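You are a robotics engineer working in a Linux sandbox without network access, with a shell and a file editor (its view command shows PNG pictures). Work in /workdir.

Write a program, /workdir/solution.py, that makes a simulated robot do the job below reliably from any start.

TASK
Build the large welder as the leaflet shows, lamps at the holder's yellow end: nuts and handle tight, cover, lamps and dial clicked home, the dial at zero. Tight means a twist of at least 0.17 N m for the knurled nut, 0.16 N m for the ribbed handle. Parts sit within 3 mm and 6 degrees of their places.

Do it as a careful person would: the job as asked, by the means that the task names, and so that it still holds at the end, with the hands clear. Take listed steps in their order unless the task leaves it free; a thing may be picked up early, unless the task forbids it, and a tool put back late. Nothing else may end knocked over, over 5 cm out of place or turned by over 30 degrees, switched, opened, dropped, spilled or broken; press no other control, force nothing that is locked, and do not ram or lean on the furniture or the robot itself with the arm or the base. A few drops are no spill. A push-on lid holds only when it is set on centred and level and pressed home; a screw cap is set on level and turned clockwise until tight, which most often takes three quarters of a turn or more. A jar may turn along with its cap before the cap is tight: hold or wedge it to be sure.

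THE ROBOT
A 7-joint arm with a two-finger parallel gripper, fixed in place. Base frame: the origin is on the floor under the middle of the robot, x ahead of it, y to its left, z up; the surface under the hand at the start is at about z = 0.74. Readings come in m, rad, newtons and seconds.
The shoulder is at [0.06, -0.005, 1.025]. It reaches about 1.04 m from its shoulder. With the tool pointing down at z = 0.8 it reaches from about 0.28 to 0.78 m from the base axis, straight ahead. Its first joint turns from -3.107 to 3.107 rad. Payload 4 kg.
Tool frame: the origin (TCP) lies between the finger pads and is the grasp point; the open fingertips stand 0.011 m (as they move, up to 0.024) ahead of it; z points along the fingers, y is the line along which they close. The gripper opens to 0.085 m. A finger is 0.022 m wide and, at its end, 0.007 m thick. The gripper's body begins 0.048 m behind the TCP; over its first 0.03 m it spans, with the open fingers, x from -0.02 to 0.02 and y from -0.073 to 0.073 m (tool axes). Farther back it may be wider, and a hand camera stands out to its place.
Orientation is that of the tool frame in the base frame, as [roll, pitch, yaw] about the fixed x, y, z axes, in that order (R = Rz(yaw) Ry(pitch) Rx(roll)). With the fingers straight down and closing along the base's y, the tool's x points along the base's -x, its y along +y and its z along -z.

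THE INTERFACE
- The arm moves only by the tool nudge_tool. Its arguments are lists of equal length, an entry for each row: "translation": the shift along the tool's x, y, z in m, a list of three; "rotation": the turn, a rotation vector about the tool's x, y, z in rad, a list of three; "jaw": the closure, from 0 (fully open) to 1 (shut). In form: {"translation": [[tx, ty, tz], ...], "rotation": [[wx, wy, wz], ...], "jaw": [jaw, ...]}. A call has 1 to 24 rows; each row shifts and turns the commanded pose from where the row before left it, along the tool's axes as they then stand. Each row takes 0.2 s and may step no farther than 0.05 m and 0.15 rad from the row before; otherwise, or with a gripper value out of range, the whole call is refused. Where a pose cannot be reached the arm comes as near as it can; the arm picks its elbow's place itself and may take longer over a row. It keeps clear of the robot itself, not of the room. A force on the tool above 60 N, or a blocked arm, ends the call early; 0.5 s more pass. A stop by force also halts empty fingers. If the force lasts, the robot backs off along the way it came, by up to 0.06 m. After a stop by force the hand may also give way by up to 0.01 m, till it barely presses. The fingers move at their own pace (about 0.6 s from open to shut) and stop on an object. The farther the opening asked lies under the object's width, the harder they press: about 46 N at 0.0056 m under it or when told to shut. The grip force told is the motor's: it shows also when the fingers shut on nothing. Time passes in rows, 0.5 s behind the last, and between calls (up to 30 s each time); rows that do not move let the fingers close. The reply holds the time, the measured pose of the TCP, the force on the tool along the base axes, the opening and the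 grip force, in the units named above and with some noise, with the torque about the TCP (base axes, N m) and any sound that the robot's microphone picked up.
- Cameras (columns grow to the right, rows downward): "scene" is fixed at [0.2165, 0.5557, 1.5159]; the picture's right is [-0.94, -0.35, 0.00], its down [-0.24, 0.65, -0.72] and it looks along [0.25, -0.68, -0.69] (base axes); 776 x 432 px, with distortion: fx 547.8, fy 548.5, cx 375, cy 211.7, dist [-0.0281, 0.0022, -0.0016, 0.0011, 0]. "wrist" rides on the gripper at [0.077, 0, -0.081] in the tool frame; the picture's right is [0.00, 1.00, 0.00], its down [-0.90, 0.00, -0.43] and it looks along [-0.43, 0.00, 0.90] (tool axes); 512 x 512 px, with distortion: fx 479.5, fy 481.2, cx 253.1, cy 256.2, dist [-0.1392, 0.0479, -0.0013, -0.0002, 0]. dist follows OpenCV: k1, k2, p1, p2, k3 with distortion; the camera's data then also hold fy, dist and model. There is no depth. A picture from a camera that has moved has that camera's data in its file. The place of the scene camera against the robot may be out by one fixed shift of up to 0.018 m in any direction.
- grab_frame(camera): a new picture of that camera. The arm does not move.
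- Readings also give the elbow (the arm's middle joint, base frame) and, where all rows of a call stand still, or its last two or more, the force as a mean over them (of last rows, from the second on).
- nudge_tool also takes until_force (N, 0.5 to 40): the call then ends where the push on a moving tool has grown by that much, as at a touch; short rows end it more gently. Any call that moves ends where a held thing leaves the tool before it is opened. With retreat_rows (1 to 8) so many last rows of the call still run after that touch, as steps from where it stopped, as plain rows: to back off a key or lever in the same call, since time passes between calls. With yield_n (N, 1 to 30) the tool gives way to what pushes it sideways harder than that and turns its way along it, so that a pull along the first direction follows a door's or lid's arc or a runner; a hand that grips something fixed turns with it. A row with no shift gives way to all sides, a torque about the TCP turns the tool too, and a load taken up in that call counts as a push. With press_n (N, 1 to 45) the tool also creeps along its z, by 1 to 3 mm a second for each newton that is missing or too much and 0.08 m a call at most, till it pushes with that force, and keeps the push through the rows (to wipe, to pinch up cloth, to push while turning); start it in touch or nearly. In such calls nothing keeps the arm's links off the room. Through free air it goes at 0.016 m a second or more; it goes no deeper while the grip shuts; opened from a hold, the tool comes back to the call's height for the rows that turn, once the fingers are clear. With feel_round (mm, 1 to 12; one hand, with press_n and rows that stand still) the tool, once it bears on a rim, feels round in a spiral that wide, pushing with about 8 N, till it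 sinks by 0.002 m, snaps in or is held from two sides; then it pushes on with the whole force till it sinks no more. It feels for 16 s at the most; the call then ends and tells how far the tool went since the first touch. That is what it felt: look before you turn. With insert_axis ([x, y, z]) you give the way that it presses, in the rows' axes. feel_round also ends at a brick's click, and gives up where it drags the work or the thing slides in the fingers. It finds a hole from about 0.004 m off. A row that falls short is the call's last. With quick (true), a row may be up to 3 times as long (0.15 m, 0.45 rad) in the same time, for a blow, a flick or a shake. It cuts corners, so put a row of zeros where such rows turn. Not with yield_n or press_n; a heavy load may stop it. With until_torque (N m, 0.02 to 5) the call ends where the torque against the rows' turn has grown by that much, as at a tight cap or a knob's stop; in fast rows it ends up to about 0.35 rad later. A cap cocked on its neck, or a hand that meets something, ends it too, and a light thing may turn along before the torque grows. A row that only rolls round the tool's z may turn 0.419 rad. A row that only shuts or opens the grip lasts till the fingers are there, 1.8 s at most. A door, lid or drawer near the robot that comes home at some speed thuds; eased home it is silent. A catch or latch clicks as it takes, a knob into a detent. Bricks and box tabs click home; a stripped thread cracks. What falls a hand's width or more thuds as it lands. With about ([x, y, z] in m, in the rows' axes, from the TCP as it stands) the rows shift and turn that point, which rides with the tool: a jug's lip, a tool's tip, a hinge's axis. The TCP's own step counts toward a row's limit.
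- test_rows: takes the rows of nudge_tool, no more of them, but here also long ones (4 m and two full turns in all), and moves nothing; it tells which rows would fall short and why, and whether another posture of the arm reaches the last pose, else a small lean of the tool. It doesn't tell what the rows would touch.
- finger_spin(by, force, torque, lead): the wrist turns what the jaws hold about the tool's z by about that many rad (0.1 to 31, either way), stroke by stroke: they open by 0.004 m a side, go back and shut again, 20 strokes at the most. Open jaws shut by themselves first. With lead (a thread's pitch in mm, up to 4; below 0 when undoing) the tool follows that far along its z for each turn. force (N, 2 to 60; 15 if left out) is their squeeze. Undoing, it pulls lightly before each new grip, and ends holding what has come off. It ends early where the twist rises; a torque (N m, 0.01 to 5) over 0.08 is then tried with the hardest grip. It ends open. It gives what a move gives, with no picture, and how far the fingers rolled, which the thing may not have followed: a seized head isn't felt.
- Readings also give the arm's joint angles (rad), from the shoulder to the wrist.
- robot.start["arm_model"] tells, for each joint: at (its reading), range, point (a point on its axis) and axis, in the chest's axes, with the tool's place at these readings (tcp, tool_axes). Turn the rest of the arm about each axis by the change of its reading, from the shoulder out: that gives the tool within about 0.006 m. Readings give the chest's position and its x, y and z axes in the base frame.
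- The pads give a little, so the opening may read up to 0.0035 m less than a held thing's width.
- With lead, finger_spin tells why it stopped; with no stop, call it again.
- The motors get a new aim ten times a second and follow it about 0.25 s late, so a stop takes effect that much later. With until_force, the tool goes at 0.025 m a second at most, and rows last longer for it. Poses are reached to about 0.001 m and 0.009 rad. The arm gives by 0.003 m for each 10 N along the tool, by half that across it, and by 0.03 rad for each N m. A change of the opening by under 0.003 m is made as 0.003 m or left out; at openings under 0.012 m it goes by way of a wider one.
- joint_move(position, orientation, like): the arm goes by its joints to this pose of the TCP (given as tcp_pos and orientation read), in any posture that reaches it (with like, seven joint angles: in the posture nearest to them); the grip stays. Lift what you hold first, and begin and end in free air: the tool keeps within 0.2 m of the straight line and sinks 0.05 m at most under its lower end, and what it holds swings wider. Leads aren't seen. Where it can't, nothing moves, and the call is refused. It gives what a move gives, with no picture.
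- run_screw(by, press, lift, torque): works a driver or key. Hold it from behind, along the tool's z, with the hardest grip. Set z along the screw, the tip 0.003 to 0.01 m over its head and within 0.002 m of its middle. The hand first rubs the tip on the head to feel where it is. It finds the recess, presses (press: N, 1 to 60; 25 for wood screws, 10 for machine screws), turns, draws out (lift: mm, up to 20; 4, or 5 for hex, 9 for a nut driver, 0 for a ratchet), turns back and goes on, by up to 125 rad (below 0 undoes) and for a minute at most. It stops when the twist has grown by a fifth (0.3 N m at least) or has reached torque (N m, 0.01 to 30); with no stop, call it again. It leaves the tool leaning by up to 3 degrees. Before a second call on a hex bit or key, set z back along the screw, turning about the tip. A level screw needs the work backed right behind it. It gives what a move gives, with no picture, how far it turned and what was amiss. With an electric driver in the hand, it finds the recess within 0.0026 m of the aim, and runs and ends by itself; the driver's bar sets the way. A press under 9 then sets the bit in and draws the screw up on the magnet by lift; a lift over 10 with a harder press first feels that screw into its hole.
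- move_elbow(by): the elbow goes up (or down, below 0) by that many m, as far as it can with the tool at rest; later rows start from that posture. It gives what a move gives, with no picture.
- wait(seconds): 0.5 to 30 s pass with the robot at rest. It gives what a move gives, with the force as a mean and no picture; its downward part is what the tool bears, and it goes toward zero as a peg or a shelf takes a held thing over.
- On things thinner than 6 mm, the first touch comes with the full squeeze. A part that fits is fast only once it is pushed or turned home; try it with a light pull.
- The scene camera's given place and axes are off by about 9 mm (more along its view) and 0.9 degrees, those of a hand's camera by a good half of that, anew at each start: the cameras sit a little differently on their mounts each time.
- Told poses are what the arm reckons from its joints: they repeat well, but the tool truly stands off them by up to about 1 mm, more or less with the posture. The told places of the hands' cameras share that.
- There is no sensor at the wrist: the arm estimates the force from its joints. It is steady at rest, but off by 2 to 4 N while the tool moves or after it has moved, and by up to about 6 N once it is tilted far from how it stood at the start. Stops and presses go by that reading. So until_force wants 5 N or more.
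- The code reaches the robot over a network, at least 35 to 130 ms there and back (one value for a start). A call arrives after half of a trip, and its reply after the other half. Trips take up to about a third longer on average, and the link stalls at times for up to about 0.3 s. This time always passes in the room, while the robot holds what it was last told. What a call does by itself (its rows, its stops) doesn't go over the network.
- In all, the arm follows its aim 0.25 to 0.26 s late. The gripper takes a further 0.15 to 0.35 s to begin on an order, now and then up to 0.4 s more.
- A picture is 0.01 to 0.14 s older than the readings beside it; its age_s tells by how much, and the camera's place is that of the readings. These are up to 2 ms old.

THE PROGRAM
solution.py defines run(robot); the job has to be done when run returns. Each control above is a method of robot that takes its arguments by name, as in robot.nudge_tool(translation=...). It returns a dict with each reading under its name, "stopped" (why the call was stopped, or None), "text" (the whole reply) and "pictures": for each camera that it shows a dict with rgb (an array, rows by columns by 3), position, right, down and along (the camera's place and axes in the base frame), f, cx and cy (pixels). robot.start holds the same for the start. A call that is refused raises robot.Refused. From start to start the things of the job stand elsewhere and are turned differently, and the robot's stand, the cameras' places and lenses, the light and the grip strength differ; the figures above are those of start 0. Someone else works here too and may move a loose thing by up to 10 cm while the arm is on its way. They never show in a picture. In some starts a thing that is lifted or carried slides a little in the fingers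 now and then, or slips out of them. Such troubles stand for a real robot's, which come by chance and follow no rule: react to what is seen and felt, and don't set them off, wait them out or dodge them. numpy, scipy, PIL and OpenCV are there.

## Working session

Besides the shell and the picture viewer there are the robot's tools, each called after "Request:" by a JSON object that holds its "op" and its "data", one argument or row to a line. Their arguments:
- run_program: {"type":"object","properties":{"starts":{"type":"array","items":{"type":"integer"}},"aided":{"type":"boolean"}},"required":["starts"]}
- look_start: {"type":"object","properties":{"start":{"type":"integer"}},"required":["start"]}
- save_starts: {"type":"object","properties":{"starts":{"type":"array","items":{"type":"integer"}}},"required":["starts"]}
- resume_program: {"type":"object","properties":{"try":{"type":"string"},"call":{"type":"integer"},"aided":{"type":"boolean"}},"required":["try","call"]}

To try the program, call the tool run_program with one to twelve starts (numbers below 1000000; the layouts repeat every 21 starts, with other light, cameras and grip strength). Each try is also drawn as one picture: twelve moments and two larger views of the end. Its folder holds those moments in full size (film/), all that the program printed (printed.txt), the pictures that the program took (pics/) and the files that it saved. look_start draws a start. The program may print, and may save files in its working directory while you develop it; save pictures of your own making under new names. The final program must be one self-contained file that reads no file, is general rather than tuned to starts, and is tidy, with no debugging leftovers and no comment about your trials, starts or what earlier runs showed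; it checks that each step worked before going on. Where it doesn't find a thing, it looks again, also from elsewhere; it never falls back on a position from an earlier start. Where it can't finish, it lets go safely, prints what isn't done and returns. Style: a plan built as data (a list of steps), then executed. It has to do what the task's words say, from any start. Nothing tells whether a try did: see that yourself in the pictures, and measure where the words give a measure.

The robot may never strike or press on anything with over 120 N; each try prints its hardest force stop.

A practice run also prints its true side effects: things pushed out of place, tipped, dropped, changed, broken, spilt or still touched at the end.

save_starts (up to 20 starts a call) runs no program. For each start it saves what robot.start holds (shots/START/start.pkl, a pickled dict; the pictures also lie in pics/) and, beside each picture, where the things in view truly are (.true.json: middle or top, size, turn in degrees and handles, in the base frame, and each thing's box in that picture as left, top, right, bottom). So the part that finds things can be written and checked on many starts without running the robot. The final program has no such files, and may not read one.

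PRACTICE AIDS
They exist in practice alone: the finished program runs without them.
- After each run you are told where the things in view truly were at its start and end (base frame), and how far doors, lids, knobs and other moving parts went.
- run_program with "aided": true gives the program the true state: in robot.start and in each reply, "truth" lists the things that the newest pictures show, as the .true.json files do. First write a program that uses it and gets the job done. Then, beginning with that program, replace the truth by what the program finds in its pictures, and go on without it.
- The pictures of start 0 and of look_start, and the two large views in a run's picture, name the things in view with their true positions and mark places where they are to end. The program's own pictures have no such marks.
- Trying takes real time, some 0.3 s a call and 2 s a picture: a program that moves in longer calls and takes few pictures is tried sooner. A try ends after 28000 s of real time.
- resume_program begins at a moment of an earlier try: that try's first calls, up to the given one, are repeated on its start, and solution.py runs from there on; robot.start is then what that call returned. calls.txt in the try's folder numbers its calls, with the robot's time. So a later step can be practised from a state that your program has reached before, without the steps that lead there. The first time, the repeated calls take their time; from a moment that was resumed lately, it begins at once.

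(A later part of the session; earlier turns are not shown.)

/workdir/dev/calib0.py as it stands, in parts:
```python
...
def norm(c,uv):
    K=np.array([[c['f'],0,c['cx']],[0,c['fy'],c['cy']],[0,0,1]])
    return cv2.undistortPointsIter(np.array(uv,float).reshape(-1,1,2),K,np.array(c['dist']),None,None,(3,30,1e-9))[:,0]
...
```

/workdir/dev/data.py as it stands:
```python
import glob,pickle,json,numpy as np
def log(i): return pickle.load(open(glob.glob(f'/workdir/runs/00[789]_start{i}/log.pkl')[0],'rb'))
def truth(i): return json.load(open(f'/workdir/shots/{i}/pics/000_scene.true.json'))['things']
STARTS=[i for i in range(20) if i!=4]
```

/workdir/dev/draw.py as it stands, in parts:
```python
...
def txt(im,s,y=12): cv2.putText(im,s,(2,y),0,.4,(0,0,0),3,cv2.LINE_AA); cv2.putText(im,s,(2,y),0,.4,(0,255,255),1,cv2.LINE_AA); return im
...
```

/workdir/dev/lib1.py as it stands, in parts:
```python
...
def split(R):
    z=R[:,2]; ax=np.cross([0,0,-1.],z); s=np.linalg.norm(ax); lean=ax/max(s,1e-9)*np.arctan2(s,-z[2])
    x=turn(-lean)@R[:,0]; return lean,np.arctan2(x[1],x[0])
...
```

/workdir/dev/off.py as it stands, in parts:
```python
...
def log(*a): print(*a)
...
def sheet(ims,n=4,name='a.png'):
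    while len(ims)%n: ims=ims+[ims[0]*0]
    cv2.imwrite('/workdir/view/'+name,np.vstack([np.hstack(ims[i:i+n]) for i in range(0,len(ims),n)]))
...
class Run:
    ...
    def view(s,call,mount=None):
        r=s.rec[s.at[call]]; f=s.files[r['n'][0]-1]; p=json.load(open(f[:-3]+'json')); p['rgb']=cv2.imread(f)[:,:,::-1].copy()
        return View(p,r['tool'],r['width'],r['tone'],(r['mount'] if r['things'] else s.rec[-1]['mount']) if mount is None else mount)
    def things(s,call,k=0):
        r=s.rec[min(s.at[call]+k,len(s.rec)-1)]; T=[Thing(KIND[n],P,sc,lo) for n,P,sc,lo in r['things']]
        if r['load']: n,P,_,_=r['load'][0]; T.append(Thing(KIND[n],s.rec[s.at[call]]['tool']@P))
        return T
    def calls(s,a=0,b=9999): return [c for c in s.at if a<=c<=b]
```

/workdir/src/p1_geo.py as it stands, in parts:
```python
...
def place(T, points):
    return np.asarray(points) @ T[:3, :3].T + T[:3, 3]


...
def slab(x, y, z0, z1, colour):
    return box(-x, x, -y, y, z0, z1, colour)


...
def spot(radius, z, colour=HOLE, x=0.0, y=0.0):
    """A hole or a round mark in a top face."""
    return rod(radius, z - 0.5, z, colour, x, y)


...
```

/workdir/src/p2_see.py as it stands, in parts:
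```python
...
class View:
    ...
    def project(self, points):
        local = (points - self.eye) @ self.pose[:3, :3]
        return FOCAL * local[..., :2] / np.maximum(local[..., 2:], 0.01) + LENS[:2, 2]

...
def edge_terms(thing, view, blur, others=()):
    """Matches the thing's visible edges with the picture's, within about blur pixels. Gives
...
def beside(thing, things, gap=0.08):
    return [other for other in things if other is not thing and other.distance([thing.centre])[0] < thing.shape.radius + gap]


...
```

```bash
cd /workdir && python3 dev/s.py 013 7 cover 3 | tail -n +7 | head -48; echo; python3 dev/s.py 013 4 thermostat 5 | grep -v " hand \| base " | head -60
```

```text
 572 base [-0.0 0.2 0.0 | 0 -0 3] arm [-0.2 0.1 -0.4 | 0 -2 2]
 574 hand [0.0 0.0 0.0 e 0.60
 574 base [-0.0 0.1 0.0 | 0 -0 2] arm [0.0 -0.3 -0.1 | 0 -2 1]
 576 down 1.3 [0.1 0.1 1.3 | -2 2 2] [ 0.7 -1.7 6.1]
 581 touch 0.7
 582 press 15 0.4 [-0.5 -1.4 14.6] None
 583 EXTRA heard snap
 583 press 25 -0.7 [-2.8 1.1 25.7] None
 584 press 35 -0.7 [-3.8 1.8 35. ] None
 585 press 45 -0.8 [-5.7 3.3 44.5] None
 594 rebase [0.3 0.4 0.0 | 0 -0 13]
 594 check 0.75 [0.1 0.3 -0.2 | 0 -0 -1]
 594 == dial cpu 54 [-0.42, 0.81, -0.06, 0.83, 0.09, 1.65, 0.38]
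 598 seen dial (678.1 -480.0 747.7) yaw -113.3 lean 0.0 s 0.76 [-0.2 -0.1 -0.2 | 0 0 -30] 
 600 last 0.73 [0.6 0.0 0.0 | 0 0 32] lean 15
 603 gripped 25.6/25.0 40N [0.1 0.4 -0.4 | 2 -0 -4]
 604 hand [0.3 -0.0 -0.0 e 0.72
 608 hand [0.8 0.0 0.0 e 0.76
 608 base [-0.0 0.1 0.0 | -0 -0 2] arm [0.3 -0.1 -0.4 | -3 2 1]
 610 hand [0.0 0.0 0.0 e 0.73
 610 base [-0.3 0.3 0.0 | -0 -0 2] arm [-0.1 0.2 -0.0 | 2 -2 -0]
 613 down 1.6 [-0.1 -0.1 1.6 | -1 -1 -1] [ 0.5 -1.1 7.5]
 618 touch 1.3
 619 press 15 1.0 [-0.8 0.4 15.1] None
 620 EXTRA heard snap
 620 press 25 0.1 [-1.6 2.2 25.1] None
 621 press 35 0.0 [-2.7 3.1 35.1] None
 622 press 45 0.0 [-3.8 3.9 45.6] None
 631 rebase [0.1 -0.5 0.0 | -0 0 -5]
 631 check 0.62 [-0.1 -0.1 0.0 | 0 -0 -11]
 631 == white lamp cpu 55 [-0.49, 0.8, -0.22, 0.85, 0.21, 1.66, 0.33]
 635 seen white lamp (686.8 -219.7 747.7) yaw -171.8 lean 90.0 s 0.71 [0.8 0.4 0.1 | -0 0 7] [71.1 9.4]
 635 TROUBLE the white lamp can't be gripped where it is
 640 seen white lamp (686.8 -219.7 748.0) yaw -171.2 lean 90.0 s 0.63 [0.0 0.1 0.5 | -0 -0 10] [63.4 8.6]
 640 TROUBLE the white lamp can't be gripped where it is
 645 seen white lamp (687.0 -219.7 748.0) yaw -171.4 lean 90.0 s 0.77 [0.2 -0.1 0.5 | -0 0 -2] [76.7 9.6]
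 645 TROUBLE the white lamp can't be gripped where it is
 650 seen white lamp (686.9 -219.8 747.9) yaw -171.5 lean 90.0 s 0.74 [-0.1 -0.1 0.4 | 0 -0 -3] [74.5 9.3]
 650 TROUBLE the white lamp can't be gripped where it is
 655 seen white lamp (686.9 -219.6 747.5) yaw -172.0 lean 90.0 s 0.78 [0.0 0.1 -0.0 | 0 0 -8] [77.9 11.8]
 655 TROUBLE the white lamp can't be gripped where it is
 660 seen white lamp (686.5 -219.6 747.1) yaw -172.0 lean 90.0 s 0.78 [-0.4 -0.1 -0.5 | -0 -0 1] [77.5 11.4]
 660 TROUBLE the white lamp can't be gripped where it is
 665 seen white lamp (686.8 -219.6 747.3) yaw -171.9 lean 90.0 s 0.72 [0.2 0.1 -0.2 | 0 0 1] [72.2 9.2]
 665 TROUBLE the white lamp can't be gripped where it is
 670 seen white lamp (687.0 -219.6 747.5) yaw -172.2 lean 90.0 s 0.77 [0.2 -0.1 -0.0 | 0 0 -5] [76.9 11.8]
 670 TROUBLE the white lamp can't be gripped where it is
 675 seen white lamp (686.9 -219.6 747.9) yaw -172.1 lean 90.0 s 0.73 [-0.1 -0.0 0.4 | 0 0 2] [73.2 11.1]

 367 == thermostat cpu 45 [-0.38, 0.79, 0.06, 0.94, 0.03, 1.55, 0.42]
 371 seen thermostat (672.0 -320.9 758.4) yaw -118.4 lean 0.0 s 0.68 [-0.2 -0.1 -0.7 | 0 0 9] [68.5 29.2 64.2 26.9]
 373 last 0.59 [0.2 0.2 0.0 | 0 0 4] lean 0
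 376 gripped 22.7/23.0 38N [0.1 0.0 -0.0 | -3 -0 2]
 386 down 5.3 [0.7 -0.3 5.3 | 2 -0 4] [-0.2 0.7 -1.7]
 388 FELT [0.9 -0.6 0.6 | 0 -2 27] [-0.7 0.6 5.7] 
 396 rebase [-0.4 0.1 0.0 | -0 -0 26]
 396 check 0.78 [-0.7 -0.9 1.1 | -0 0 6]
 396 == cooler cpu 46 [-0.39, 0.81, 0.02, 0.83, 0.05, 1.65, 0.4]
 400 seen cooler (498.5 -510.7 746.8) yaw -165.1 lean 0.0 s 0.83 [0.1 0.3 -0.4 | 0 0 0] [83.1 59.2]
 402 last 0.79 [0.0 -0.1 0.0 | 0 0 -0] lean 0
 405 gripped 30.8/31.0 38N [-0.4 -0.1 -0.2 | -1 -2 -1]
 414 down 5.2 [0.3 -0.1 5.2 | 3 2 -2] [-1. -1.6 0. ]
 416 FELT [-0.5 -2.1 0.9 | 3 9 -11] [-1.7 -1.9 7.2] 
 424 rebase [-0.5 -1.4 0.0 | 0 -0 -5]
 424 check 0.82 [-0.4 0.5 1.3 | 0 -0 -9]
 424 == cover cpu 47 [-0.41, 0.79, -0.02, 0.94, 0.08, 1.55, 0.39]
 428 seen cover (635.0 -438.3 758.5) yaw -88.0 lean 0.0 s 0.73 [0.0 -0.0 -1.2 | 0 0 -1] [73.3 46.7]
 430 last 0.75 [0.1 -0.8 0.0 | 0 0 1] lean 0
 433 gripped 58.0/58.0 38N [-0.1 -0.0 0.2 | -0 2 2]
 443 down 2.1 [0.7 0.1 2.1 | 0 -2 1] [-0.8 0.9 6.6]
 449 touch 1.3
 450 EXTRA heard snap
 450 press 15 -0.2 [-2.8 1.8 16.1] None
 451 press 25 -0.3 [-3.7 2.4 25.6] None
 452 press 35 -0.4 [-4.8 3.8 35.3] None
 453 press 45 -0.2 [-6.1 5.1 45.1] None
 462 rebase [0.6 0.3 0.0 | 0 0 2]
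 462 check 0.75 [0.1 -0.1 0.2 | 0 -0 -0]
 462 == dial cpu 49 [-0.37, 0.8, 0.09, 0.84, 0.0, 1.64, 0.44]
 466 seen dial (749.5 -478.8 746.8) yaw 80.8 lean 0.0 s 0.73 [0.1 -0.3 -1.1 | 0 0 4] 
 468 last 0.77 [0.3 0.2 0.0 | 0 0 4] lean 30
 471 gripped 25.6/25.0 38N [0.4 -0.1 -0.4 | 1 0 2]
 480 down 13.4 [0.6 -0.4 13.4 | 1 -5 6] [ 0. -1.4 1.4]
 482 STOP stopped in row 2: it sank and bears again, or is held from two sides; [3.0 1.0 -9.8 | -6 -1 3] [-3.4 -1.2 3.6]
 482 FELT [3.1 1.0 3.1 | -7 -0 4] [-3.4 -1.2 3.6] stopped in row 2: it sank and bears again, or is h
 488 touch 1.8
 489 press 15 1.6 [-1.4 0.2 15. ] None
 490 press 25 1.2 [-2.8 2.1 25.6] None
 491 EXTRA heard snap
 491 press 35 0.4 [-4.3 3.3 34.9] None
 492 press 45 0.4 [-5.9 5. 44.3] None
 501 rebase [-0.0 0.8 0.0 | -0 0 -37]
 501 check 0.67 [-0.0 -0.2 0.6 | -0 0 30]
 501 == white lamp cpu 51 [-0.37, 0.78, 0.08, 0.86, 0.01, 1.64, 0.43]
 505 seen white lamp (675.0 -241.4 747.7) yaw 178.1 lean 90.0 s 0.72 [0.1 0.1 0.2 | 0 0 6] [72.3 9.7]
 505 TROUBLE the white lamp can't be gripped where it is
 510 seen white lamp (674.7 -241.3 747.2) yaw 177.8 lean 90.0 s 0.72 [-0.3 0.0 -0.4 | -0 0 -6] [72.5 9.6]
 510 TROUBLE the white lamp can't be gripped where it is
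 515 seen white lamp (674.7 -241.3 746.9) yaw 178.1 lean 90.0 s 0.71 [-0.1 0.1 -0.6 | -0 -0 6] [71.3 9.8]
 515 TROUBLE the white lamp can't be gripped where it is
 520 seen white lamp (674.8 -241.2 747.1) yaw 178.0 lean 90.0 s 0.74 [0.2 0.0 -0.4 | 0 -0 -2] [74.4 9.8]
 520 TROUBLE the white lamp can't be gripped where it is
 525 seen white lamp (674.9 -241.3 747.5) yaw 177.7 lean 90.0 s 0.75 [0.1 -0.2 -0.1 | -0 -0 -5] [74.7 10.1]
 525 TROUBLE the white lamp can't be gripped where it is
 530 seen white lamp (674.8 -241.2 747.6) yaw 177.7 lean 90.0 s 0.74 [-0.1 0.2 0.1 | 0 -0 -1] [74.5 9.9]
 530 TROUBLE the white lamp can't be gripped where it is
 535 seen white lamp (674.7 -241.3 747.2) yaw 177.8 lean 90.0 s 0.74 [-0.1 -0.1 -0.3 | 0 -0 1] [74. 9.8]
 535 TROUBLE the white lamp can't be gripped where it is
 540 seen white lamp (674.8 -241.1 747.1) yaw 178.1 lean 90.0 s 0.73 [0.0 0.3 -0.4 | 0 -0 7] [72.3 9.7]
```

View /workdir/runs/013_start7/film.png

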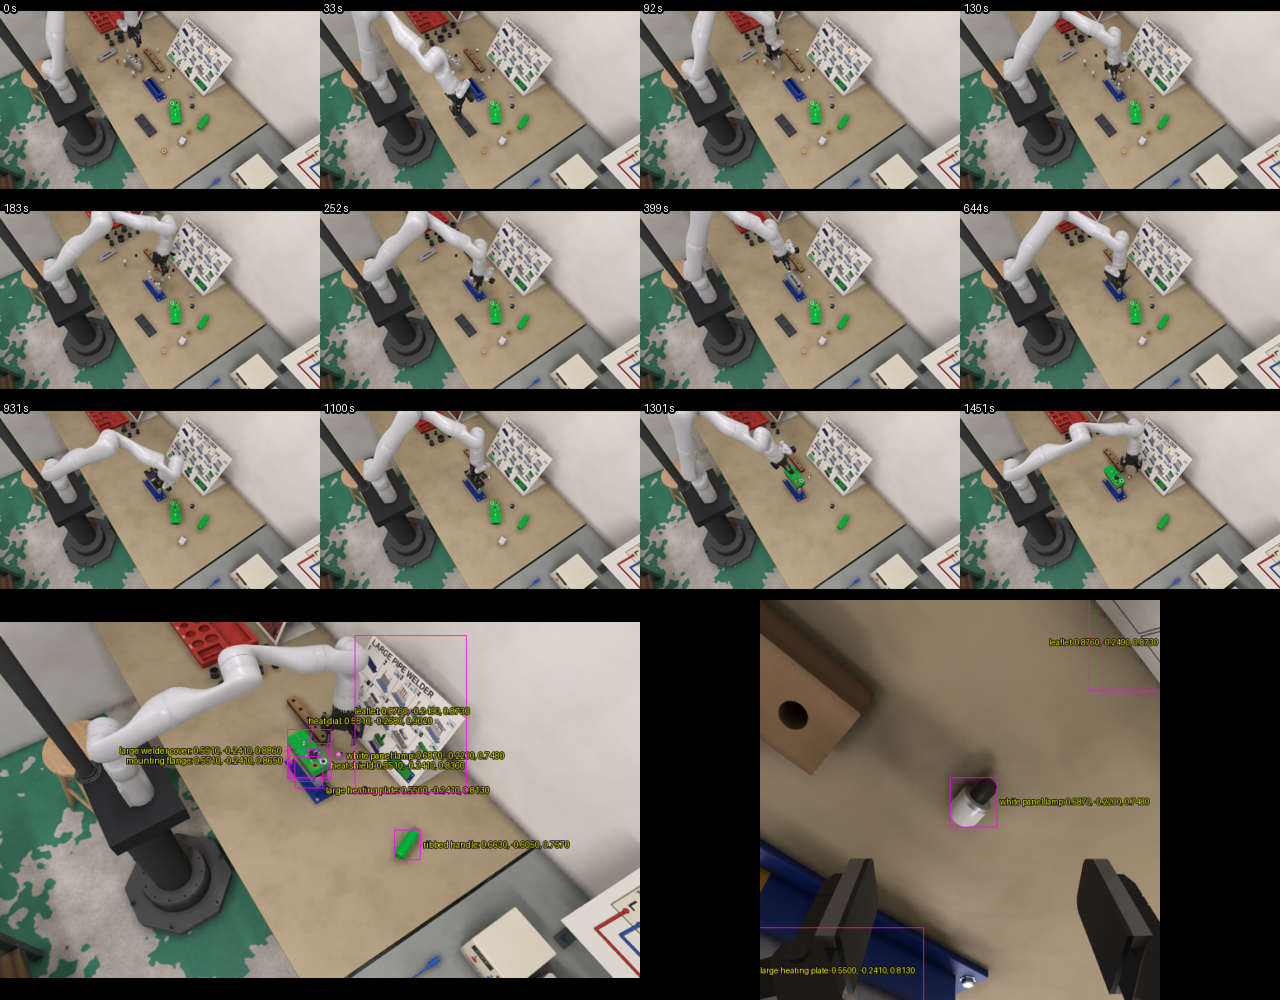

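```bash
cd /workdir && grep -h " holder " runs/013_start*/log.txt | grep mount | cut -c1-120; cat dev/off.py; cat dev/v.py; cat dev/draw.py
```

```text
  46   52 holder holder (600.1 -90.0 758.0) yaw -90.0 lean 0.0 s 0.87 mount [3.8 -2.3 -2.8 | -4 -10 -1] [ 0.6 -0.1 -0.9]
  46   52 stock holder (600.1 -90.0 758.0) yaw -90.0 lean 0.0 s 0.87; mounting flange (440.2 -151.7 747.4) yaw 150.4 lea
  46   53 holder holder (550.7 -189.9 757.8) yaw -89.9 lean 0.0 s 0.87 mount [-4.3 -5.2 -9.2 | 2 -3 -2] [ 0.8  0.3 -0.9]
  46   53 stock holder (550.7 -189.9 757.8) yaw -89.9 lean 0.0 s 0.87; mounting flange (466.3 -374.3 747.4) yaw -157.9 l
 565 1238 stock holder (550.7 -189.9 757.8) yaw -89.9 lean 0.0 s 0.87; rack (675.9 10.6 751.9) yaw -89.9 lean 0.0 s 0.86
  46   54 holder holder (550.0 -240.0 757.3) yaw -90.0 lean 0.0 s 0.79 mount [-3.1 2.0 2.3 | 0 5 11] [-0.9 -0.2 -0.7]
  46   54 stock holder (550.0 -240.0 757.3) yaw -90.0 lean 0.0 s 0.79; mounting flange (378.3 -379.6 747.4) yaw -63.7 le
  46   54 holder holder (550.2 -239.9 757.8) yaw -89.9 lean 0.0 s 0.86 mount [-5.7 0.8 -5.5 | 5 -10 -3] [-0.9 -0.2 -0.9]
  46   54 stock holder (550.2 -239.9 757.8) yaw -89.9 lean 0.0 s 0.86; mounting flange (368.2 -433.2 747.4) yaw 94.7 lea
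  46   56 holder holder (550.1 -240.1 757.9) yaw -90.0 lean 0.0 s 0.84 mount [2.3 1.0 -0.3 | 7 -2 -0] [ 0.8  0.6 -1.1]
  46   56 stock holder (550.1 -240.1 757.9) yaw -90.0 lean 0.0 s 0.84; mounting flange (312.1 -544.9 747.4) yaw 79.3 lea
import sys,pickle,time,os
def log(*a): print(*a)
def record(*a): pass
for f in ('p1_geo','p2_see','p3_arm','p4_bench','p5_job'):
    if os.path.exists(f'/workdir/src/{f}.py'): exec(compile(open(f'/workdir/src/{f}.py').read(),f'/workdir/src/{f}.py','exec'))
import data
from data import truth,STARTS
cv2.setNumThreads(1)
np.set_printoptions(precision=2,suppress=True,linewidth=170)
COL=np.array([(120,150,170),(200,60,20),(0,200,255),(0,200,0),(0,0,255),(0,0,0),(255,255,255),(200,150,200),(20,70,130)],np.uint8)
KIND={k.name:k for k in KINDS}
def load(i,mount=np.eye(4),names=('survey','calib')):
    L=data.log(i); b=bench_tone(L[12]['cam']['rgb'])
    d=np.mean([(camera_pose(l['cam'])@inv(CAMERA)-l['T'])[:3,3] for l in L[10:]],0)
    return [View(l['cam'],pose(-d)@camera_pose(l['cam'])@inv(CAMERA),min(l['w'],.085),b,mount) for l in L if l['name'] in names],b
exec(open('/workdir/dev/draw.py').read())
def sheet(ims,n=4,name='a.png'):
    while len(ims)%n: ims=ims+[ims[0]*0]
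    cv2.imwrite('/workdir/view/'+name,np.vstack([np.hstack(ims[i:i+n]) for i in range(0,len(ims),n)]))
import glob,json
class Run:
    def __init__(s,name):
        s.d='/workdir/runs/'+name; s.rec=pickle.load(open(s.d+'/rec.pkl','rb'))
        s.files=[f for f in sorted(glob.glob(s.d+'/pics/*_wrist.png'),key=lambda f:int(os.path.basename(f).split('_')[0])) if '/000_' not in f]
        s.at={r['n'][1]:i for i,r in enumerate(s.rec)}
    def view(s,call,mount=None):
        r=s.rec[s.at[call]]; f=s.files[r['n'][0]-1]; p=json.load(open(f[:-3]+'json')); p['rgb']=cv2.imread(f)[:,:,::-1].copy()
        return View(p,r['tool'],r['width'],r['tone'],(r['mount'] if r['things'] else s.rec[-1]['mount']) if mount is None else mount)
    def things(s,call,k=0):
        r=s.rec[min(s.at[call]+k,len(s.rec)-1)]; T=[Thing(KIND[n],P,sc,lo) for n,P,sc,lo in r['things']]
        if r['load']: n,P,_,_=r['load'][0]; T.append(Thing(KIND[n],s.rec[s.at[call]]['tool']@P))
        return T
    def calls(s,a=0,b=9999): return [c for c in s.at if a<=c<=b]
# v.py run:call[:k] ... [-z zoom] [-c cx,cy,half] [-n cols] [-r raw]
from off import *
import argparse
a=argparse.ArgumentParser(); a.add_argument('items',nargs='+'); a.add_argument('-s',type=int,default=400); a.add_argument('-c',default='272,300,230'); a.add_argument('-n',type=int,default=3); a.add_argument('-r',action='store_true'); a.add_argument('-k',default=None)
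a=a.parse_args(); cx,cy,h=map(int,a.c.split(',')); ims=[]; R={}
for it in a.items:
    name,calls=it.split(':'); r=R.setdefault(name,Run(name.replace('_','_start')))
    if '-' in calls: cs=r.calls(*map(int,calls.split('-')))
    else: cs=[int(c) for c in calls.split(',')]
    for c in cs:
        v=r.view(c); T=r.things(c,1)
        if a.k:
            t=min([t for t in T if a.k in t.kind.name],key=lambda t:norm(v.project(t.centre)-272)); cx,cy=v.project(t.centre); h=1.4*t.shape.radius*FOCAL/norm(t.centre-v.eye)
        k=a.s/2/h; im=cv2.warpAffine(v.rgb[:,:,::-1],np.array([[k,0,a.s/2-k*cx],[0,k,a.s/2-k*cy]]),(a.s,a.s),flags=cv2.INTER_CUBIC); im=(255*(im/255.)**.7).astype(np.uint8)
        if not a.r:
            for t in T:
                for p in (v.project(edge_terms(t,v,1,[o for o in beside(t,T) if o is not t])[0])-(cx,cy))*k+a.s/2: cv2.circle(im,(int(p[0]*16),int(p[1]*16)),9,(255,0,255),-1,cv2.LINE_AA,4)
        ims.append(txt(im,f'{name}:{c}'))
sheet(ims,min(a.n,len(ims)))
def over(view,things,im=None,k=1,col=(255,0,255)):
    im=cv2.resize(view.rgb[:,:,::-1],None,fx=k,fy=k,interpolation=cv2.INTER_CUBIC if k>=1 else cv2.INTER_AREA) if im is None else im
    for t in things:
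        P=edge_terms(t,view,1,[o for o in things if o is not t])[0]
        for p in (view.project(P)+.5)*k-.5: cv2.circle(im,(int(p[0]*16),int(p[1]*16)),10,col,-1,cv2.LINE_AA,4)
    return im
def crop(view,t,size=200,others=(),m=1.25,dots=True):
    c=view.project(t.centre); h=m*t.shape.radius*FOCAL/((t.centre-view.eye)@view.pose[:3,2]); k=size/2/h
    im=cv2.warpAffine(view.rgb[:,:,::-1],np.array([[k,0,size/2-k*c[0]],[0,k,size/2-k*c[1]]]),(size,size),flags=cv2.INTER_CUBIC)
    im=(255*(im/255.)**.7).astype(np.uint8)
    if dots:
        for p in (view.project(edge_terms(t,view,1,others)[0])-c)*k+size/2: cv2.circle(im,(int(p[0]*16),int(p[1]*16)),11,(255,0,255),-1,cv2.LINE_AA,4)
    return im
def txt(im,s,y=12): cv2.putText(im,s,(2,y),0,.4,(0,0,0),3,cv2.LINE_AA); cv2.putText(im,s,(2,y),0,.4,(0,255,255),1,cv2.LINE_AA); return im
def yawof(T): return np.degrees(heading(T[:3,0] if abs(T[2,2])>.5 else T[:3,2]))
def desc(t): return '%s (%.1f %.1f %.1f) yaw %.1f lean %.1f s %.2f'%(t.kind.name,*(t.centre*1000),yawof(t.pose),np.degrees(np.arccos(np.clip(t.pose[2,2],-1,1))),t.score)
def off(A,B): return '[%.1f %.1f %.1f | %.0f %.0f %.0f]'%(*((A-B)[:3,3]*1000),*(rotvec(A@inv(B))*1000))
def rel(A,B): D=inv(B)@A; return '[%.1f %.1f %.1f | %.0f %.0f %.0f]'%(*(D[:3,3]*1000),*(rotvec(D)*1000))
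```

```bash
cd /workdir/dev && export OMP_NUM_THREADS=1 OPENBLAS_NUM_THREADS=1 && python3 -c "
from off import *
r=Run('013_start7'); print(r.calls(385,560))
"; grep -n "^39[0-9]\|^45[0-5]" ../runs/013_start7/calls.txt | cut -c1-260 | head -20; python3 v.py 013_7:391,395,397,448,453,455 -r -c 272,330,170 -s 420
```

```text
[386, 389, 391, 395, 397, 401, 403, 407, 409, 413, 415, 419, 421, 428, 435, 437, 439, 443, 446, 448, 453, 455, 459, 461, 466, 468, 472, 474, 479, 481, 486, 492, 494, 496, 500, 503, 505, 509, 511, 516, 518, 520, 522, 524, 528, 532, 534, 537, 539, 543, 545, 549, 551, 556, 558, 560]
390:390 909.3 s nudge_tool
391:391 909.3 s grab_frame
392:392 910.5 s nudge_tool
393:393 912.2 s nudge_tool
394:394 913.7 s nudge_tool
395:395 913.8 s grab_frame
396:396 931.0 s nudge_tool
397:397 931.0 s grab_frame
398:398 932.8 s nudge_tool
399:399 933.7 s nudge_tool
450:450 1024.7 s nudge_tool
451:451 1026.2 s nudge_tool
452:452 1027.7 s nudge_tool
453:453 1027.8 s grab_frame
454:454 1045.0 s nudge_tool
455:455 1045.0 s grab_frame
```

View /workdir/view/a.png

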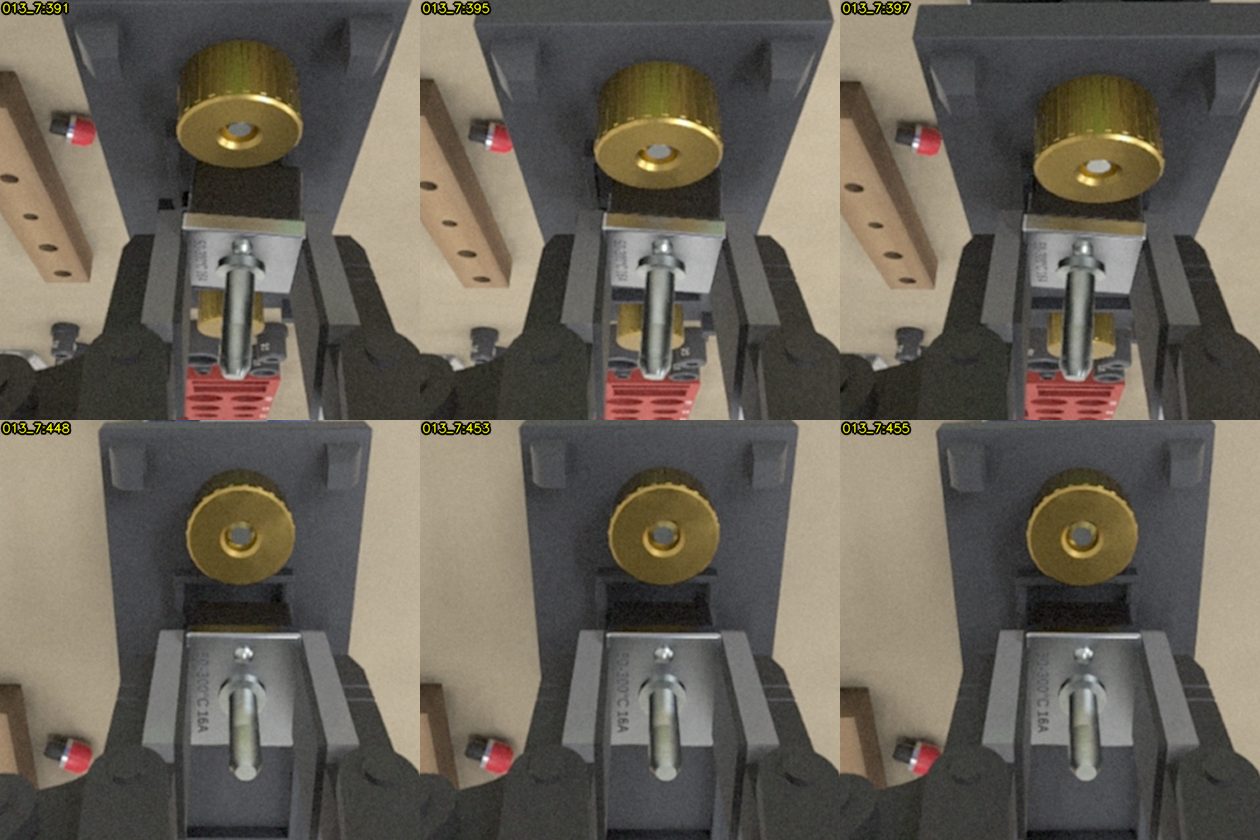

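```bash
cd /workdir/dev && export OMP_NUM_THREADS=1 OPENBLAS_NUM_THREADS=1 && grep -h "seen mounting\|check" ../runs/013_start7/log.txt | cut -c1-100 | sed -n 8,14p; grep -h "seen mounting" ../runs/013_start[034]/log.txt | cut -c1-60; cat > t20.py <<'E'
from off import *
ims=[]
for s in (7,4):
    r=Run('013_start%d'%s)
    L=[int(l.split()[0]) for l in open(r.d+'/log.txt') if 'seen mounting' in l]
    c=L[-1]
    v=r.view(c); t=[t for t in r.things(c,1) if 'flange' in t.kind.name][0]
    p=v.project(place(t.pose,(0,0,.008))); k=2.6
    im=cv2.warpAffine(v.rgb[:,:,::-1],np.array([[k,0,350-k*p[0]],[0,k,350-k*p[1]]]),(700,700),flags=cv2.INTER_CUBIC)
    ims.append(np.clip((im.astype(float)-15)*3,0,255).astype(np.uint8))
sheet(ims,2)
E
python3 t20.py
```

```text
 254  382   check 0.74 [0.5 0.0 -0.1 | -0 -0 0]
 278  414   check 0.83 [0.0 0.6 -0.0 | -0 -0 1]
 282  421   seen mounting flange (368.0 -432.7 747.0) yaw 94.7 lean 0.0 s 0.88 [-0.2 0.5 -0.4 | 0 0 
 302  449   check 0.88 [-0.2 0.3 -0.1 | 0 -0 -6]
 331  655   check 0.73 [-0.0 0.0 0.6 | 0 0 -1]
 376  886   check 0.77 [0.2 0.0 0.6 | 0 0 -3]
 518 1165   check 0.62 [1.1 -1.5 2.3 | -0 0 35]
 270  404   seen mounting flange (440.3 -151.5 747.6) yaw 15
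 272  404   seen mounting flange (465.5 -374.4 747.5) yaw -1
 272  414   seen mounting flange (378.5 -380.0 746.7) yaw -6
```

View /workdir/view/a.png

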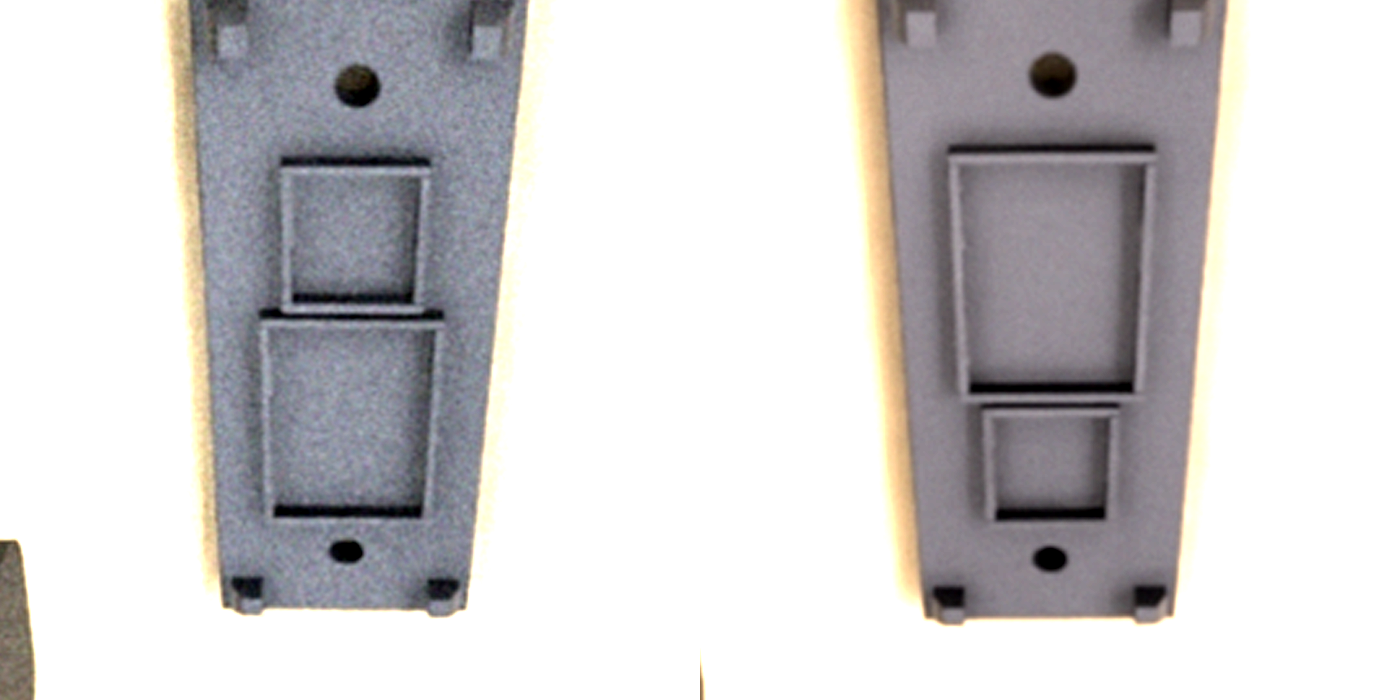

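```bash
cd /workdir/dev && export OMP_NUM_THREADS=1 OPENBLAS_NUM_THREADS=1 && cat > t20.py <<'E'
from off import *
import sys
ims=[]
for it in sys.argv[2:]:
    s,c=map(int,it.split(':'))
    r=Run('013_start%d'%s)
    v=r.view(c); T=r.things(c,0); t=[t for t in T if 'flange' in t.kind.name][0]
    x,h=map(float,sys.argv[1].split(','))
    p=v.project(place(t.pose,(x*MM,0,.010))); k=230/(h*MM*FOCAL/norm(t.centre-v.eye))
    im=cv2.warpAffine(v.rgb[:,:,::-1],np.array([[k,0,230-k*p[0]],[0,k,230-k*p[1]]]),(460,460),flags=cv2.INTER_CUBIC)
    im=(255*(im/255.)**.55).astype(np.uint8)
    for u in T:
        if u.kind.name in('mounting flange','thermostat','cooler'):
            for q in (v.project(edge_terms(u,v,1,[o for o in beside(u,T) if o is not u])[0])-p)*k+230: cv2.circle(im,(int(q[0]*16),int(q[1]*16)),12,(255,0,255) if u is t else (0,255,0),-1,cv2.LINE_AA,4)
    ims.append(txt(im,it))
sheet(ims,3)
E
python3 t20.py -30,26 7:448 7:455 7:509 7:511 7:516 7:518
```

```text
(no output)
```

View /workdir/view/a.png

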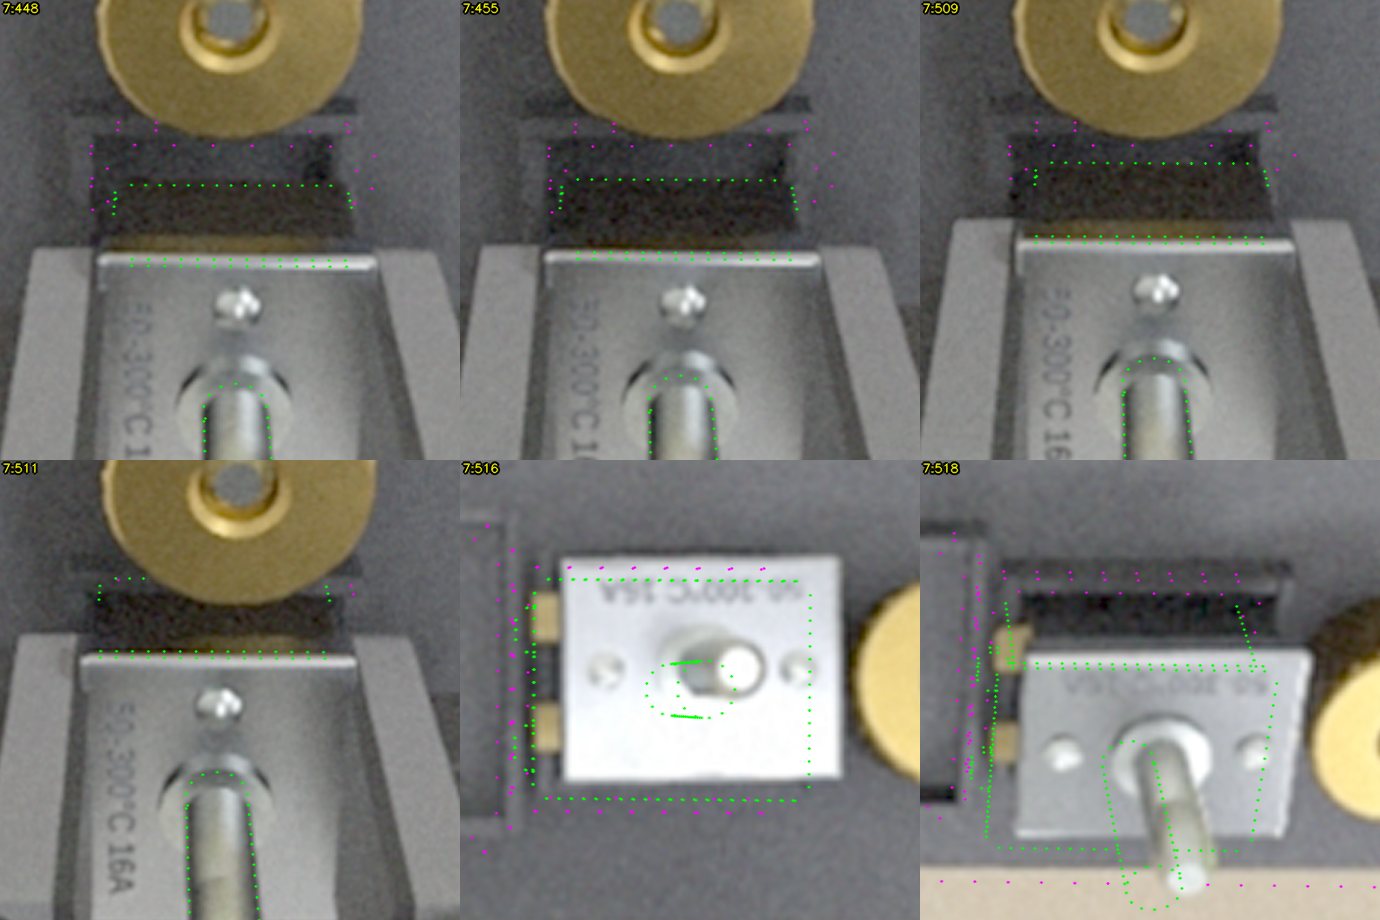

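```bash
cd /workdir/dev && cat dims.py | cut -c1-260; cat ba.py
```

```text
from off import *
S=SIDES
def lampf(c): return lambda r=4.2,h=9.3,rr=8,hr=12,R=7.6,H=22,rt=5.2,T=24:(rod(r,0,h,BLACK),rod(rr,h,hr,SHINY),rod(R,hr,H,c),rod(rt,H,T,c))
B={
'holder':lambda x=98,y=34,b=6,wx=78,wy=20,h=36,xb=67,sx=67,sy=10.7,bx=88,by=22,br=5.3,bh=9.5:(slab(x,y,0,b,BLUE),box(-xb,wx,-wy,wy,b,h,BLUE),box(-wx,-xb,-wy,wy,b,h,GOLD),patch(-sx,sx,-sy,sy,h,BLUE),*[rod(br,b,bh,SHINY,bx*i,by*j) for i in S for j in S]),
'rack':lambda x=115,y=18,h=24,p=48,r1=6.6,r2=4.4,r3=5:(slab(x,y,0,h,WOOD),*[spot(r,h,HOLE,p*(i-2)) for i,r in enumerate((r1,r1,r2,r3,r3))]),
'heating plate':lambda x=66,y=10,h=70,r0=4.3,r1=6.3,hx=27,sx=56,sr=2.7,tz=108,tr=2.95,cz=129,cr=1.8,top=130:(slab(x,y,0,h,GREY),spot(r0,h),*[spot(r1,h,HOLE,hx*i) for i in S],*[s for i in S for s in (rod(sr,h,tz,SHINY,sx*i),rod(tr,tz,cz,SHINY,sx*i),rod(cr,cz,to
'temperature probe':lambda r=3.7,h=32,R=6,H=47.5,n=1.7,T=51:(rod(r,0,h,GOLD),rod(R,h,H,RED),rod(n,H,T,GOLD)),
'cartridge heater':lambda r=5.8,h=48,R=8.1,H=63.7,n=1.7,T=67:(rod(r,0,h,SHINY),rod(R,h,H,WHITE),rod(n,H,T,GOLD)),
'ceramic spacer':lambda R=9,H=23.5,r=3.4:(rod(R,0,H,WHITE),spot(r,H,SHINY)),
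'short spacer':lambda R=8.8,H=14,r=4.2:(rod(R,0,H,BLACK),spot(r,H,SHINY)),
'knurled nut':lambda R=11,H=12.6,r=3.6:(rod(R,0,H,GOLD),spot(r,H,SHINY)),
'heat shield':lambda x=70,y=24,h=14.5,t=12.5,yi=22,sx=36,sy=4.8,r=3.6,hx=56:(slab(x,y,t,h,GREY),box(-x,x,-y,-yi,0,t,SHINY),box(-x,x,yi,y,0,t,SHINY),patch(-sx,sx,-sy,sy,h),*[spot(r,h,HOLE,hx*i) for i in S]),
'mounting flange':lambda x=75,y=29,h=8,r=3.8,hx=56,H=10,a0=-38.2,a1=-12.7,ay=12,b0=-8.9,b1=41.6,by=16.4,w=2,px=67,py=21,pw=3,T=15:(slab(x,y,0,h,BLACK),*[spot(r,h,HOLE,hx*i) for i in S],box(a0-w,a1+w,-ay-w,ay+w,h,H,BLACK),patch(a0,a1,-ay,ay,H,BLACK),box(b0-w,b1
'thermostat':lambda x=12.5,y=10.7,h=15,X=14.2,Y=11.4,H=17,r=2.8,T=39,tx=16.7,ty=6.5,tw=2.5,tz=8:(slab(x,y,0,h,BLACK),slab(X,Y,h,H,GREY),rod(r,H,T,SHINY),*[box(x,tx,ty*j-tw,ty*j+tw,tz,tz+1,GOLD) for j in S]),
'cooler':lambda x=24,y=15.5,h=14,p=16,H=15,f0=16,f1=20,w=2.6:(slab(x,y,0,h,SHINY),box(-x,p,-y,y,h,H,GREY),*[patch(f,f+w,-y,y,h) for f in (f0,f1)]),
'cover':lambda x=75,y=29,h=28,R=10.7,lx=-59,ly=14,r=7,rh=4.8,dr=5.1,dx=-26.8,sr=4,T=40,sx=24:(slab(x,y,0,h,GREEN),spot(R,h,WHITE,lx,-ly),spot(R,h,RED,lx,ly),*[spot(q,h,c,lx,ly*j) for q,c in ((r,GREEN),(rh,HOLE)) for j in S],spot(dr,h,HOLE,dx),rod(sr,h,T,SHINY,
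'dial':lambda R=12.5,H=16,w=1,y0=-12,y1=-1:(rod(R,0,H,BLACK),patch(-w,w,y0,y1,H,WHITE)),
'white lamp':lampf(WHITE),'red lamp':lampf(RED),
'handle':lambda R=17,H=92,r=4:(rod(R,0,H,GREEN),rod(r,0,.5,HOLE)),
}
from dims import *
import inspect,scipy.sparse as sp,scipy.sparse.linalg as sl
P={n:{k:float(p.default) for k,p in inspect.signature(f).parameters.items()} for n,f in B.items()}; P0={n:dict(p) for n,p in P.items()}
names=[(n,k) for n in P for k in P[n]]; ix={a:i for i,a in enumerate(names)}; N=len(names)
runs=[Run(a.replace('_','_start')) for a in sys.argv[1:]]
obs=[]; inst=[]   # inst: dict(kind,pose,held,free,run)
for ri,r in enumerate(runs):
    r.i0=N; N+=7; r.M=r.rec[-1]['mount']; r.x=np.zeros(7); cur={}; n0=len([q for q in r.rec if not q['things']]); held=None
    first=next(q for q in r.rec if q['things'])
    for j,q in enumerate(r.rec[:-1]):
        c=q['n'][1]; T=r.things(c,1) if j>=n0 else [Thing(KIND[n],p,sc,lo) for n,p,sc,lo in first['things']]
        if j>=n0 and bool(q['load'])!=bool(r.rec[j+1]['load']):
            T=r.things(c,0)
            if q['load']: continue
        if j==n0 or bool(q['load'])!=bool(r.rec[j-1]['load']) and not q['load']: cur={}
        v=r.view(c,r.M); v.labels=None; items=[]
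        for t in T:
            isheld=bool(q['load']) and t is T[-1]
            if t.kind.name not in B or norm(t.centre-v.eye)>(.46 if j<n0 else .3) or not v.shows(t.centre[None],v.inside)[0] or (t.score<.4 and not isheld): continue
            p=inv(v.tool)@t.pose if isheld else t.pose
            key=next((k for k,I in cur.items() if I['kind'] is t.kind and I['held']==isheld and apart(I['p0'],p)[0]<.004),None)
            if key is None:
                key=len(inst); up=headroom([t])>.003; I=dict(kind=t.kind,p0=p,held=isheld,i0=N,x=np.zeros(6),up=up,n=0); N+=6; inst.append(I); cur[key]=I
                lean=np.arccos(np.clip(p[2,2],-1,1))
                if not isheld and lean<.1: I['p0']=pose(p[:3,3])@turn(heading(p[:3,0])*Z)
                I['sig']=np.r_[.002,.002,.002 if up or isheld else 1e-4,[.004 if isheld else 1e-4]*2,.1 if t.kind.same or lean>.5 and not isheld else 1e-4]
            cur[key]['n']+=1; items.append((cur[key],[o for o in beside(t,T) if o is not t]+([T[-1]] if q['load'] and not isheld else [])+[Thing(jaws(round(v.width,3),BULK),v.tool)]))
        if items: v.inside=v.inside; obs.append((r,v,items))
print(len(obs),len(inst),N)
def terms(thing,view,blur,others):
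    box_={}
    orig=thing.shape.edges(place(inv(thing.pose),view.eye))[0]; W=place(thing.pose,orig)
    pts,sl_,of,w=edge_terms(thing,view,blur,others)
    d={a.tobytes():i for i,a in enumerate(W)}
    return pts,sl_,of,w,np.array([d[a.tobytes()] for a in pts],int),orig
for it,blur in enumerate((2,1.5,1,1,.8,.8)):
    K={n:Kind(n,Shape(*B[n](**P[n]))) for n in B}; KE={n:{k:Shape(*B[n](**{**P[n],k:P[n][k]+1e-5})) for k in P[n]} for n in B}
    for n in B:
        for k in P[n]: KE[n][k].spacing=K[n].shape.spacing
    H=sp.lil_matrix((N,N)); H=np.zeros((N,N),np.float64); g=np.zeros(N); sc={}
    for r,v,items in obs:
        v.pose=raised(v.told,r.x[6])@r.M@twisted(np.eye(4),r.x[:6],np.zeros(3)); v.eye=v.pose[:3,3]; tool=raised(v.tool,r.x[6])
        for I,others in items+[(None,())]:
            if I is None:
                v.fingers.pose=tool; pts,s,of,w=edge_terms(v.fingers,v,blur); w=w*.15
                J=-jacobian(place(inv(v.pose),pts),s@v.pose[:3,:3],0); idx=np.arange(r.i0,r.i0+6)
            else:
                if I['n']<2: continue
                n=I['kind'].name; c=place(I['p0'],I['kind'].shape.centre); p=twisted(I['p0'],I['x'],c); F=tool if I['held'] else np.eye(4)
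                t=Thing(K[n],F@p); pts,s,of,w,keep,orig=terms(t,v,blur,others)
                if len(pts)<5: continue
                sc.setdefault(n,[]).append(w.mean()); eye=place(inv(t.pose),v.eye); sl_=s@t.pose[:3,:3]; D=[]
                for k in P[n]:
                    e=KE[n][k].edges(eye)[0]; D.append(((e-orig)[keep]*sl_).sum(1)/1e-5 if e.shape==orig.shape else 0*of)
                J=np.c_[-jacobian(place(inv(v.pose),pts),s@v.pose[:3,:3],0),-s[:,2]*(not I['held']),jacobian(place(inv(F),pts),s@F[:3,:3],c),np.array(D).T]
                idx=np.r_[r.i0:r.i0+7,I['i0']:I['i0']+6,[ix[n,k] for k in P[n]]]; w=w*min(1,60/len(w))*(.3 if I['held'] else 1)
            H[np.ix_(idx,idx)]+=(J.T*w)@J/blur**2; g[idx]+=J.T@(w*of)/blur**2
    for a,i in ix.items(): H[i,i]+=1/.5**2; g[i]-=(P[a[0]][a[1]]-P0[a[0]][a[1]])/.5**2
    for r in runs:
        s=np.r_[[.003]*3,[.005]*3,.0005]**-2.; i=np.arange(r.i0,r.i0+7); H[i,i]+=s; g[i]-=s*r.x
    for I in inst:
        s=I['sig']**-2.; i=np.arange(I['i0'],I['i0']+6); H[i,i]+=s; g[i]-=s*I['x']
    d=sl.spsolve(sp.csc_matrix(H),g)*(1.3 if it<5 else 1); del H
    for a,i in ix.items(): P[a[0]][a[1]]+=d[i]
    for r in runs: r.x=r.x+d[r.i0:r.i0+7]
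    for I in inst: I['x']=I['x']+d[I['i0']:I['i0']+6]
    print(it,'%.3f'%np.mean([np.mean(a) for a in sc.values()]),end='; ',flush=True)
print()
for r in runs: print(r.d[-11:],r.x*1000)
for n in P: print(n,'%.2f'%np.mean(sc.get(n,[0])),' '.join('%s=%.2f'%(k,v) for k,v in P[n].items()))
for n in B:
    zs=[1000*(twisted(I['p0'],I['x'],place(I['p0'],I['kind'].shape.centre))[2,3]-TABLE) for I in inst if I['kind'].name==n and I['up'] and not I['held'] and I['n']>1]
    hs=[I['x']*1000 for I in inst if I['kind'].name==n and I['held'] and I['n']>1]
    if zs: print(n,'z %.1f+-%.1f'%(np.median(zs),np.std(zs)),'held',np.mean(hs,0)[:3] if hs else '',np.std(hs,0)[:3] if hs else '')
```

```bash
cd /workdir/dev && export OMP_NUM_THREADS=1 OPENBLAS_NUM_THREADS=1 && python3 - <<'E'
import re
s=open('dims.py').read()
i=s.index("'mounting flange'"); j=s.index("'thermostat'")
s=s[:i]+"""'mounting flange':lambda x=75,y=28.8,h=7.9,r=3.85,hx=56,H=12,H2=12,a0=-39.2,a1=-12.5,ay=11.6,b0=-8,b1=42,by=16.7,w=1.6,px=67,py=21.7,pw=2.8,T=14.8:(slab(x,y,0,h,BLACK),*[spot(r,h,HOLE,hx*i) for i in S],*frame(a0,a1,ay,w,h,H),*frame(b0,b1,by,w,h,H2),*[box(px*i-pw,px*i+pw,py*j-pw,py*j+pw,h,T,BLACK) for i in S for j in S]),
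"""+s[j:]
s=s.replace("B={","def frame(a,b,y,w,h,H): return box(a-w,a,-y-w,y+w,h,H,BLACK),box(b,b+w,-y-w,y+w,h,H,BLACK),box(a-w,b+w,y,y+w,h,H,BLACK),box(a-w,b+w,-y-w,-y,h,H,BLACK)\nB={")
open('dims.py','w').write(s)
s=open('ba.py').read()
s=s.replace("if t.kind.name not in B or","if t.kind.name not in B or (ONLY and not any(o in t.kind.name for o in ONLY)) or (LOOSEONLY and not t.loose) or").replace("runs=[","ONLY=os.environ.get('ONLY','').split(); LOOSEONLY=os.environ.get('LOOSE')\nruns=[")
s=s.replace("for n in P: print(n","for n in sc: print(n")
open('ba.py','w').write(s)
E
time LOOSE=1 ONLY="flange thermostat cooler cover dial lamp handle nut" python3 ba.py 013_7 013_4 013_3 013_0 2>&1 | tail -22
```

```text
492 232 1558
0 0.839; 1 0.819; 2 0.774; 3 0.778; 4 0.747; 5 0.749; 
/013_start7 [ 0.14 -0.09 -0.06  0.09 -1.04  0.71 -0.09]
/013_start4 [-0.1  -0.22 -0.02 -0.81  0.34 -0.91  0.31]
/013_start3 [ 0.11 -0.2  -0.04 -0.36 -0.04  1.63 -0.38]
/013_start0 [ 0.07 -0.2  -0.01 -0.48 -0.31  0.73 -0.35]
handle 0.73 R=16.56 H=92.29 r=4.00
dial 0.77 R=12.56 H=15.65 w=1.46 y0=-12.71 y1=-0.47
thermostat 0.75 x=12.61 y=10.64 h=15.80 X=14.39 Y=11.38 H=16.21 r=2.58 T=38.08 tx=16.39 ty=6.11 tw=2.44 tz=6.50
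white lamp 0.68 r=4.24 h=8.88 rr=7.80 hr=11.52 R=7.90 H=22.85 rt=5.24 T=23.83
red lamp 0.70 r=4.13 h=8.93 rr=7.71 hr=11.88 R=7.64 H=21.91 rt=5.29 T=23.74
cover 0.79 x=74.89 y=28.95 h=27.66 R=10.87 lx=-58.92 ly=14.03 r=6.85 rh=4.53 dr=4.83 dx=-26.87 sr=4.05 T=38.73 sx=23.98
knurled nut 0.79 R=10.87 H=12.04 r=3.27
cooler 0.77 x=23.68 y=15.51 h=13.33 p=16.28 H=14.40 f0=15.66 f1=19.79 w=2.40
mounting flange 0.75 x=75.02 y=28.84 h=7.59 r=3.84 hx=56.05 H=11.04 H2=11.37 a0=-40.10 a1=-12.57 ay=12.03 b0=-8.08 b1=41.97 by=16.54 w=1.53 px=66.91 py=21.94 pw=2.86 T=14.48
real	0m37.490s
user	0m34.776s
sys	0m2.057s
```

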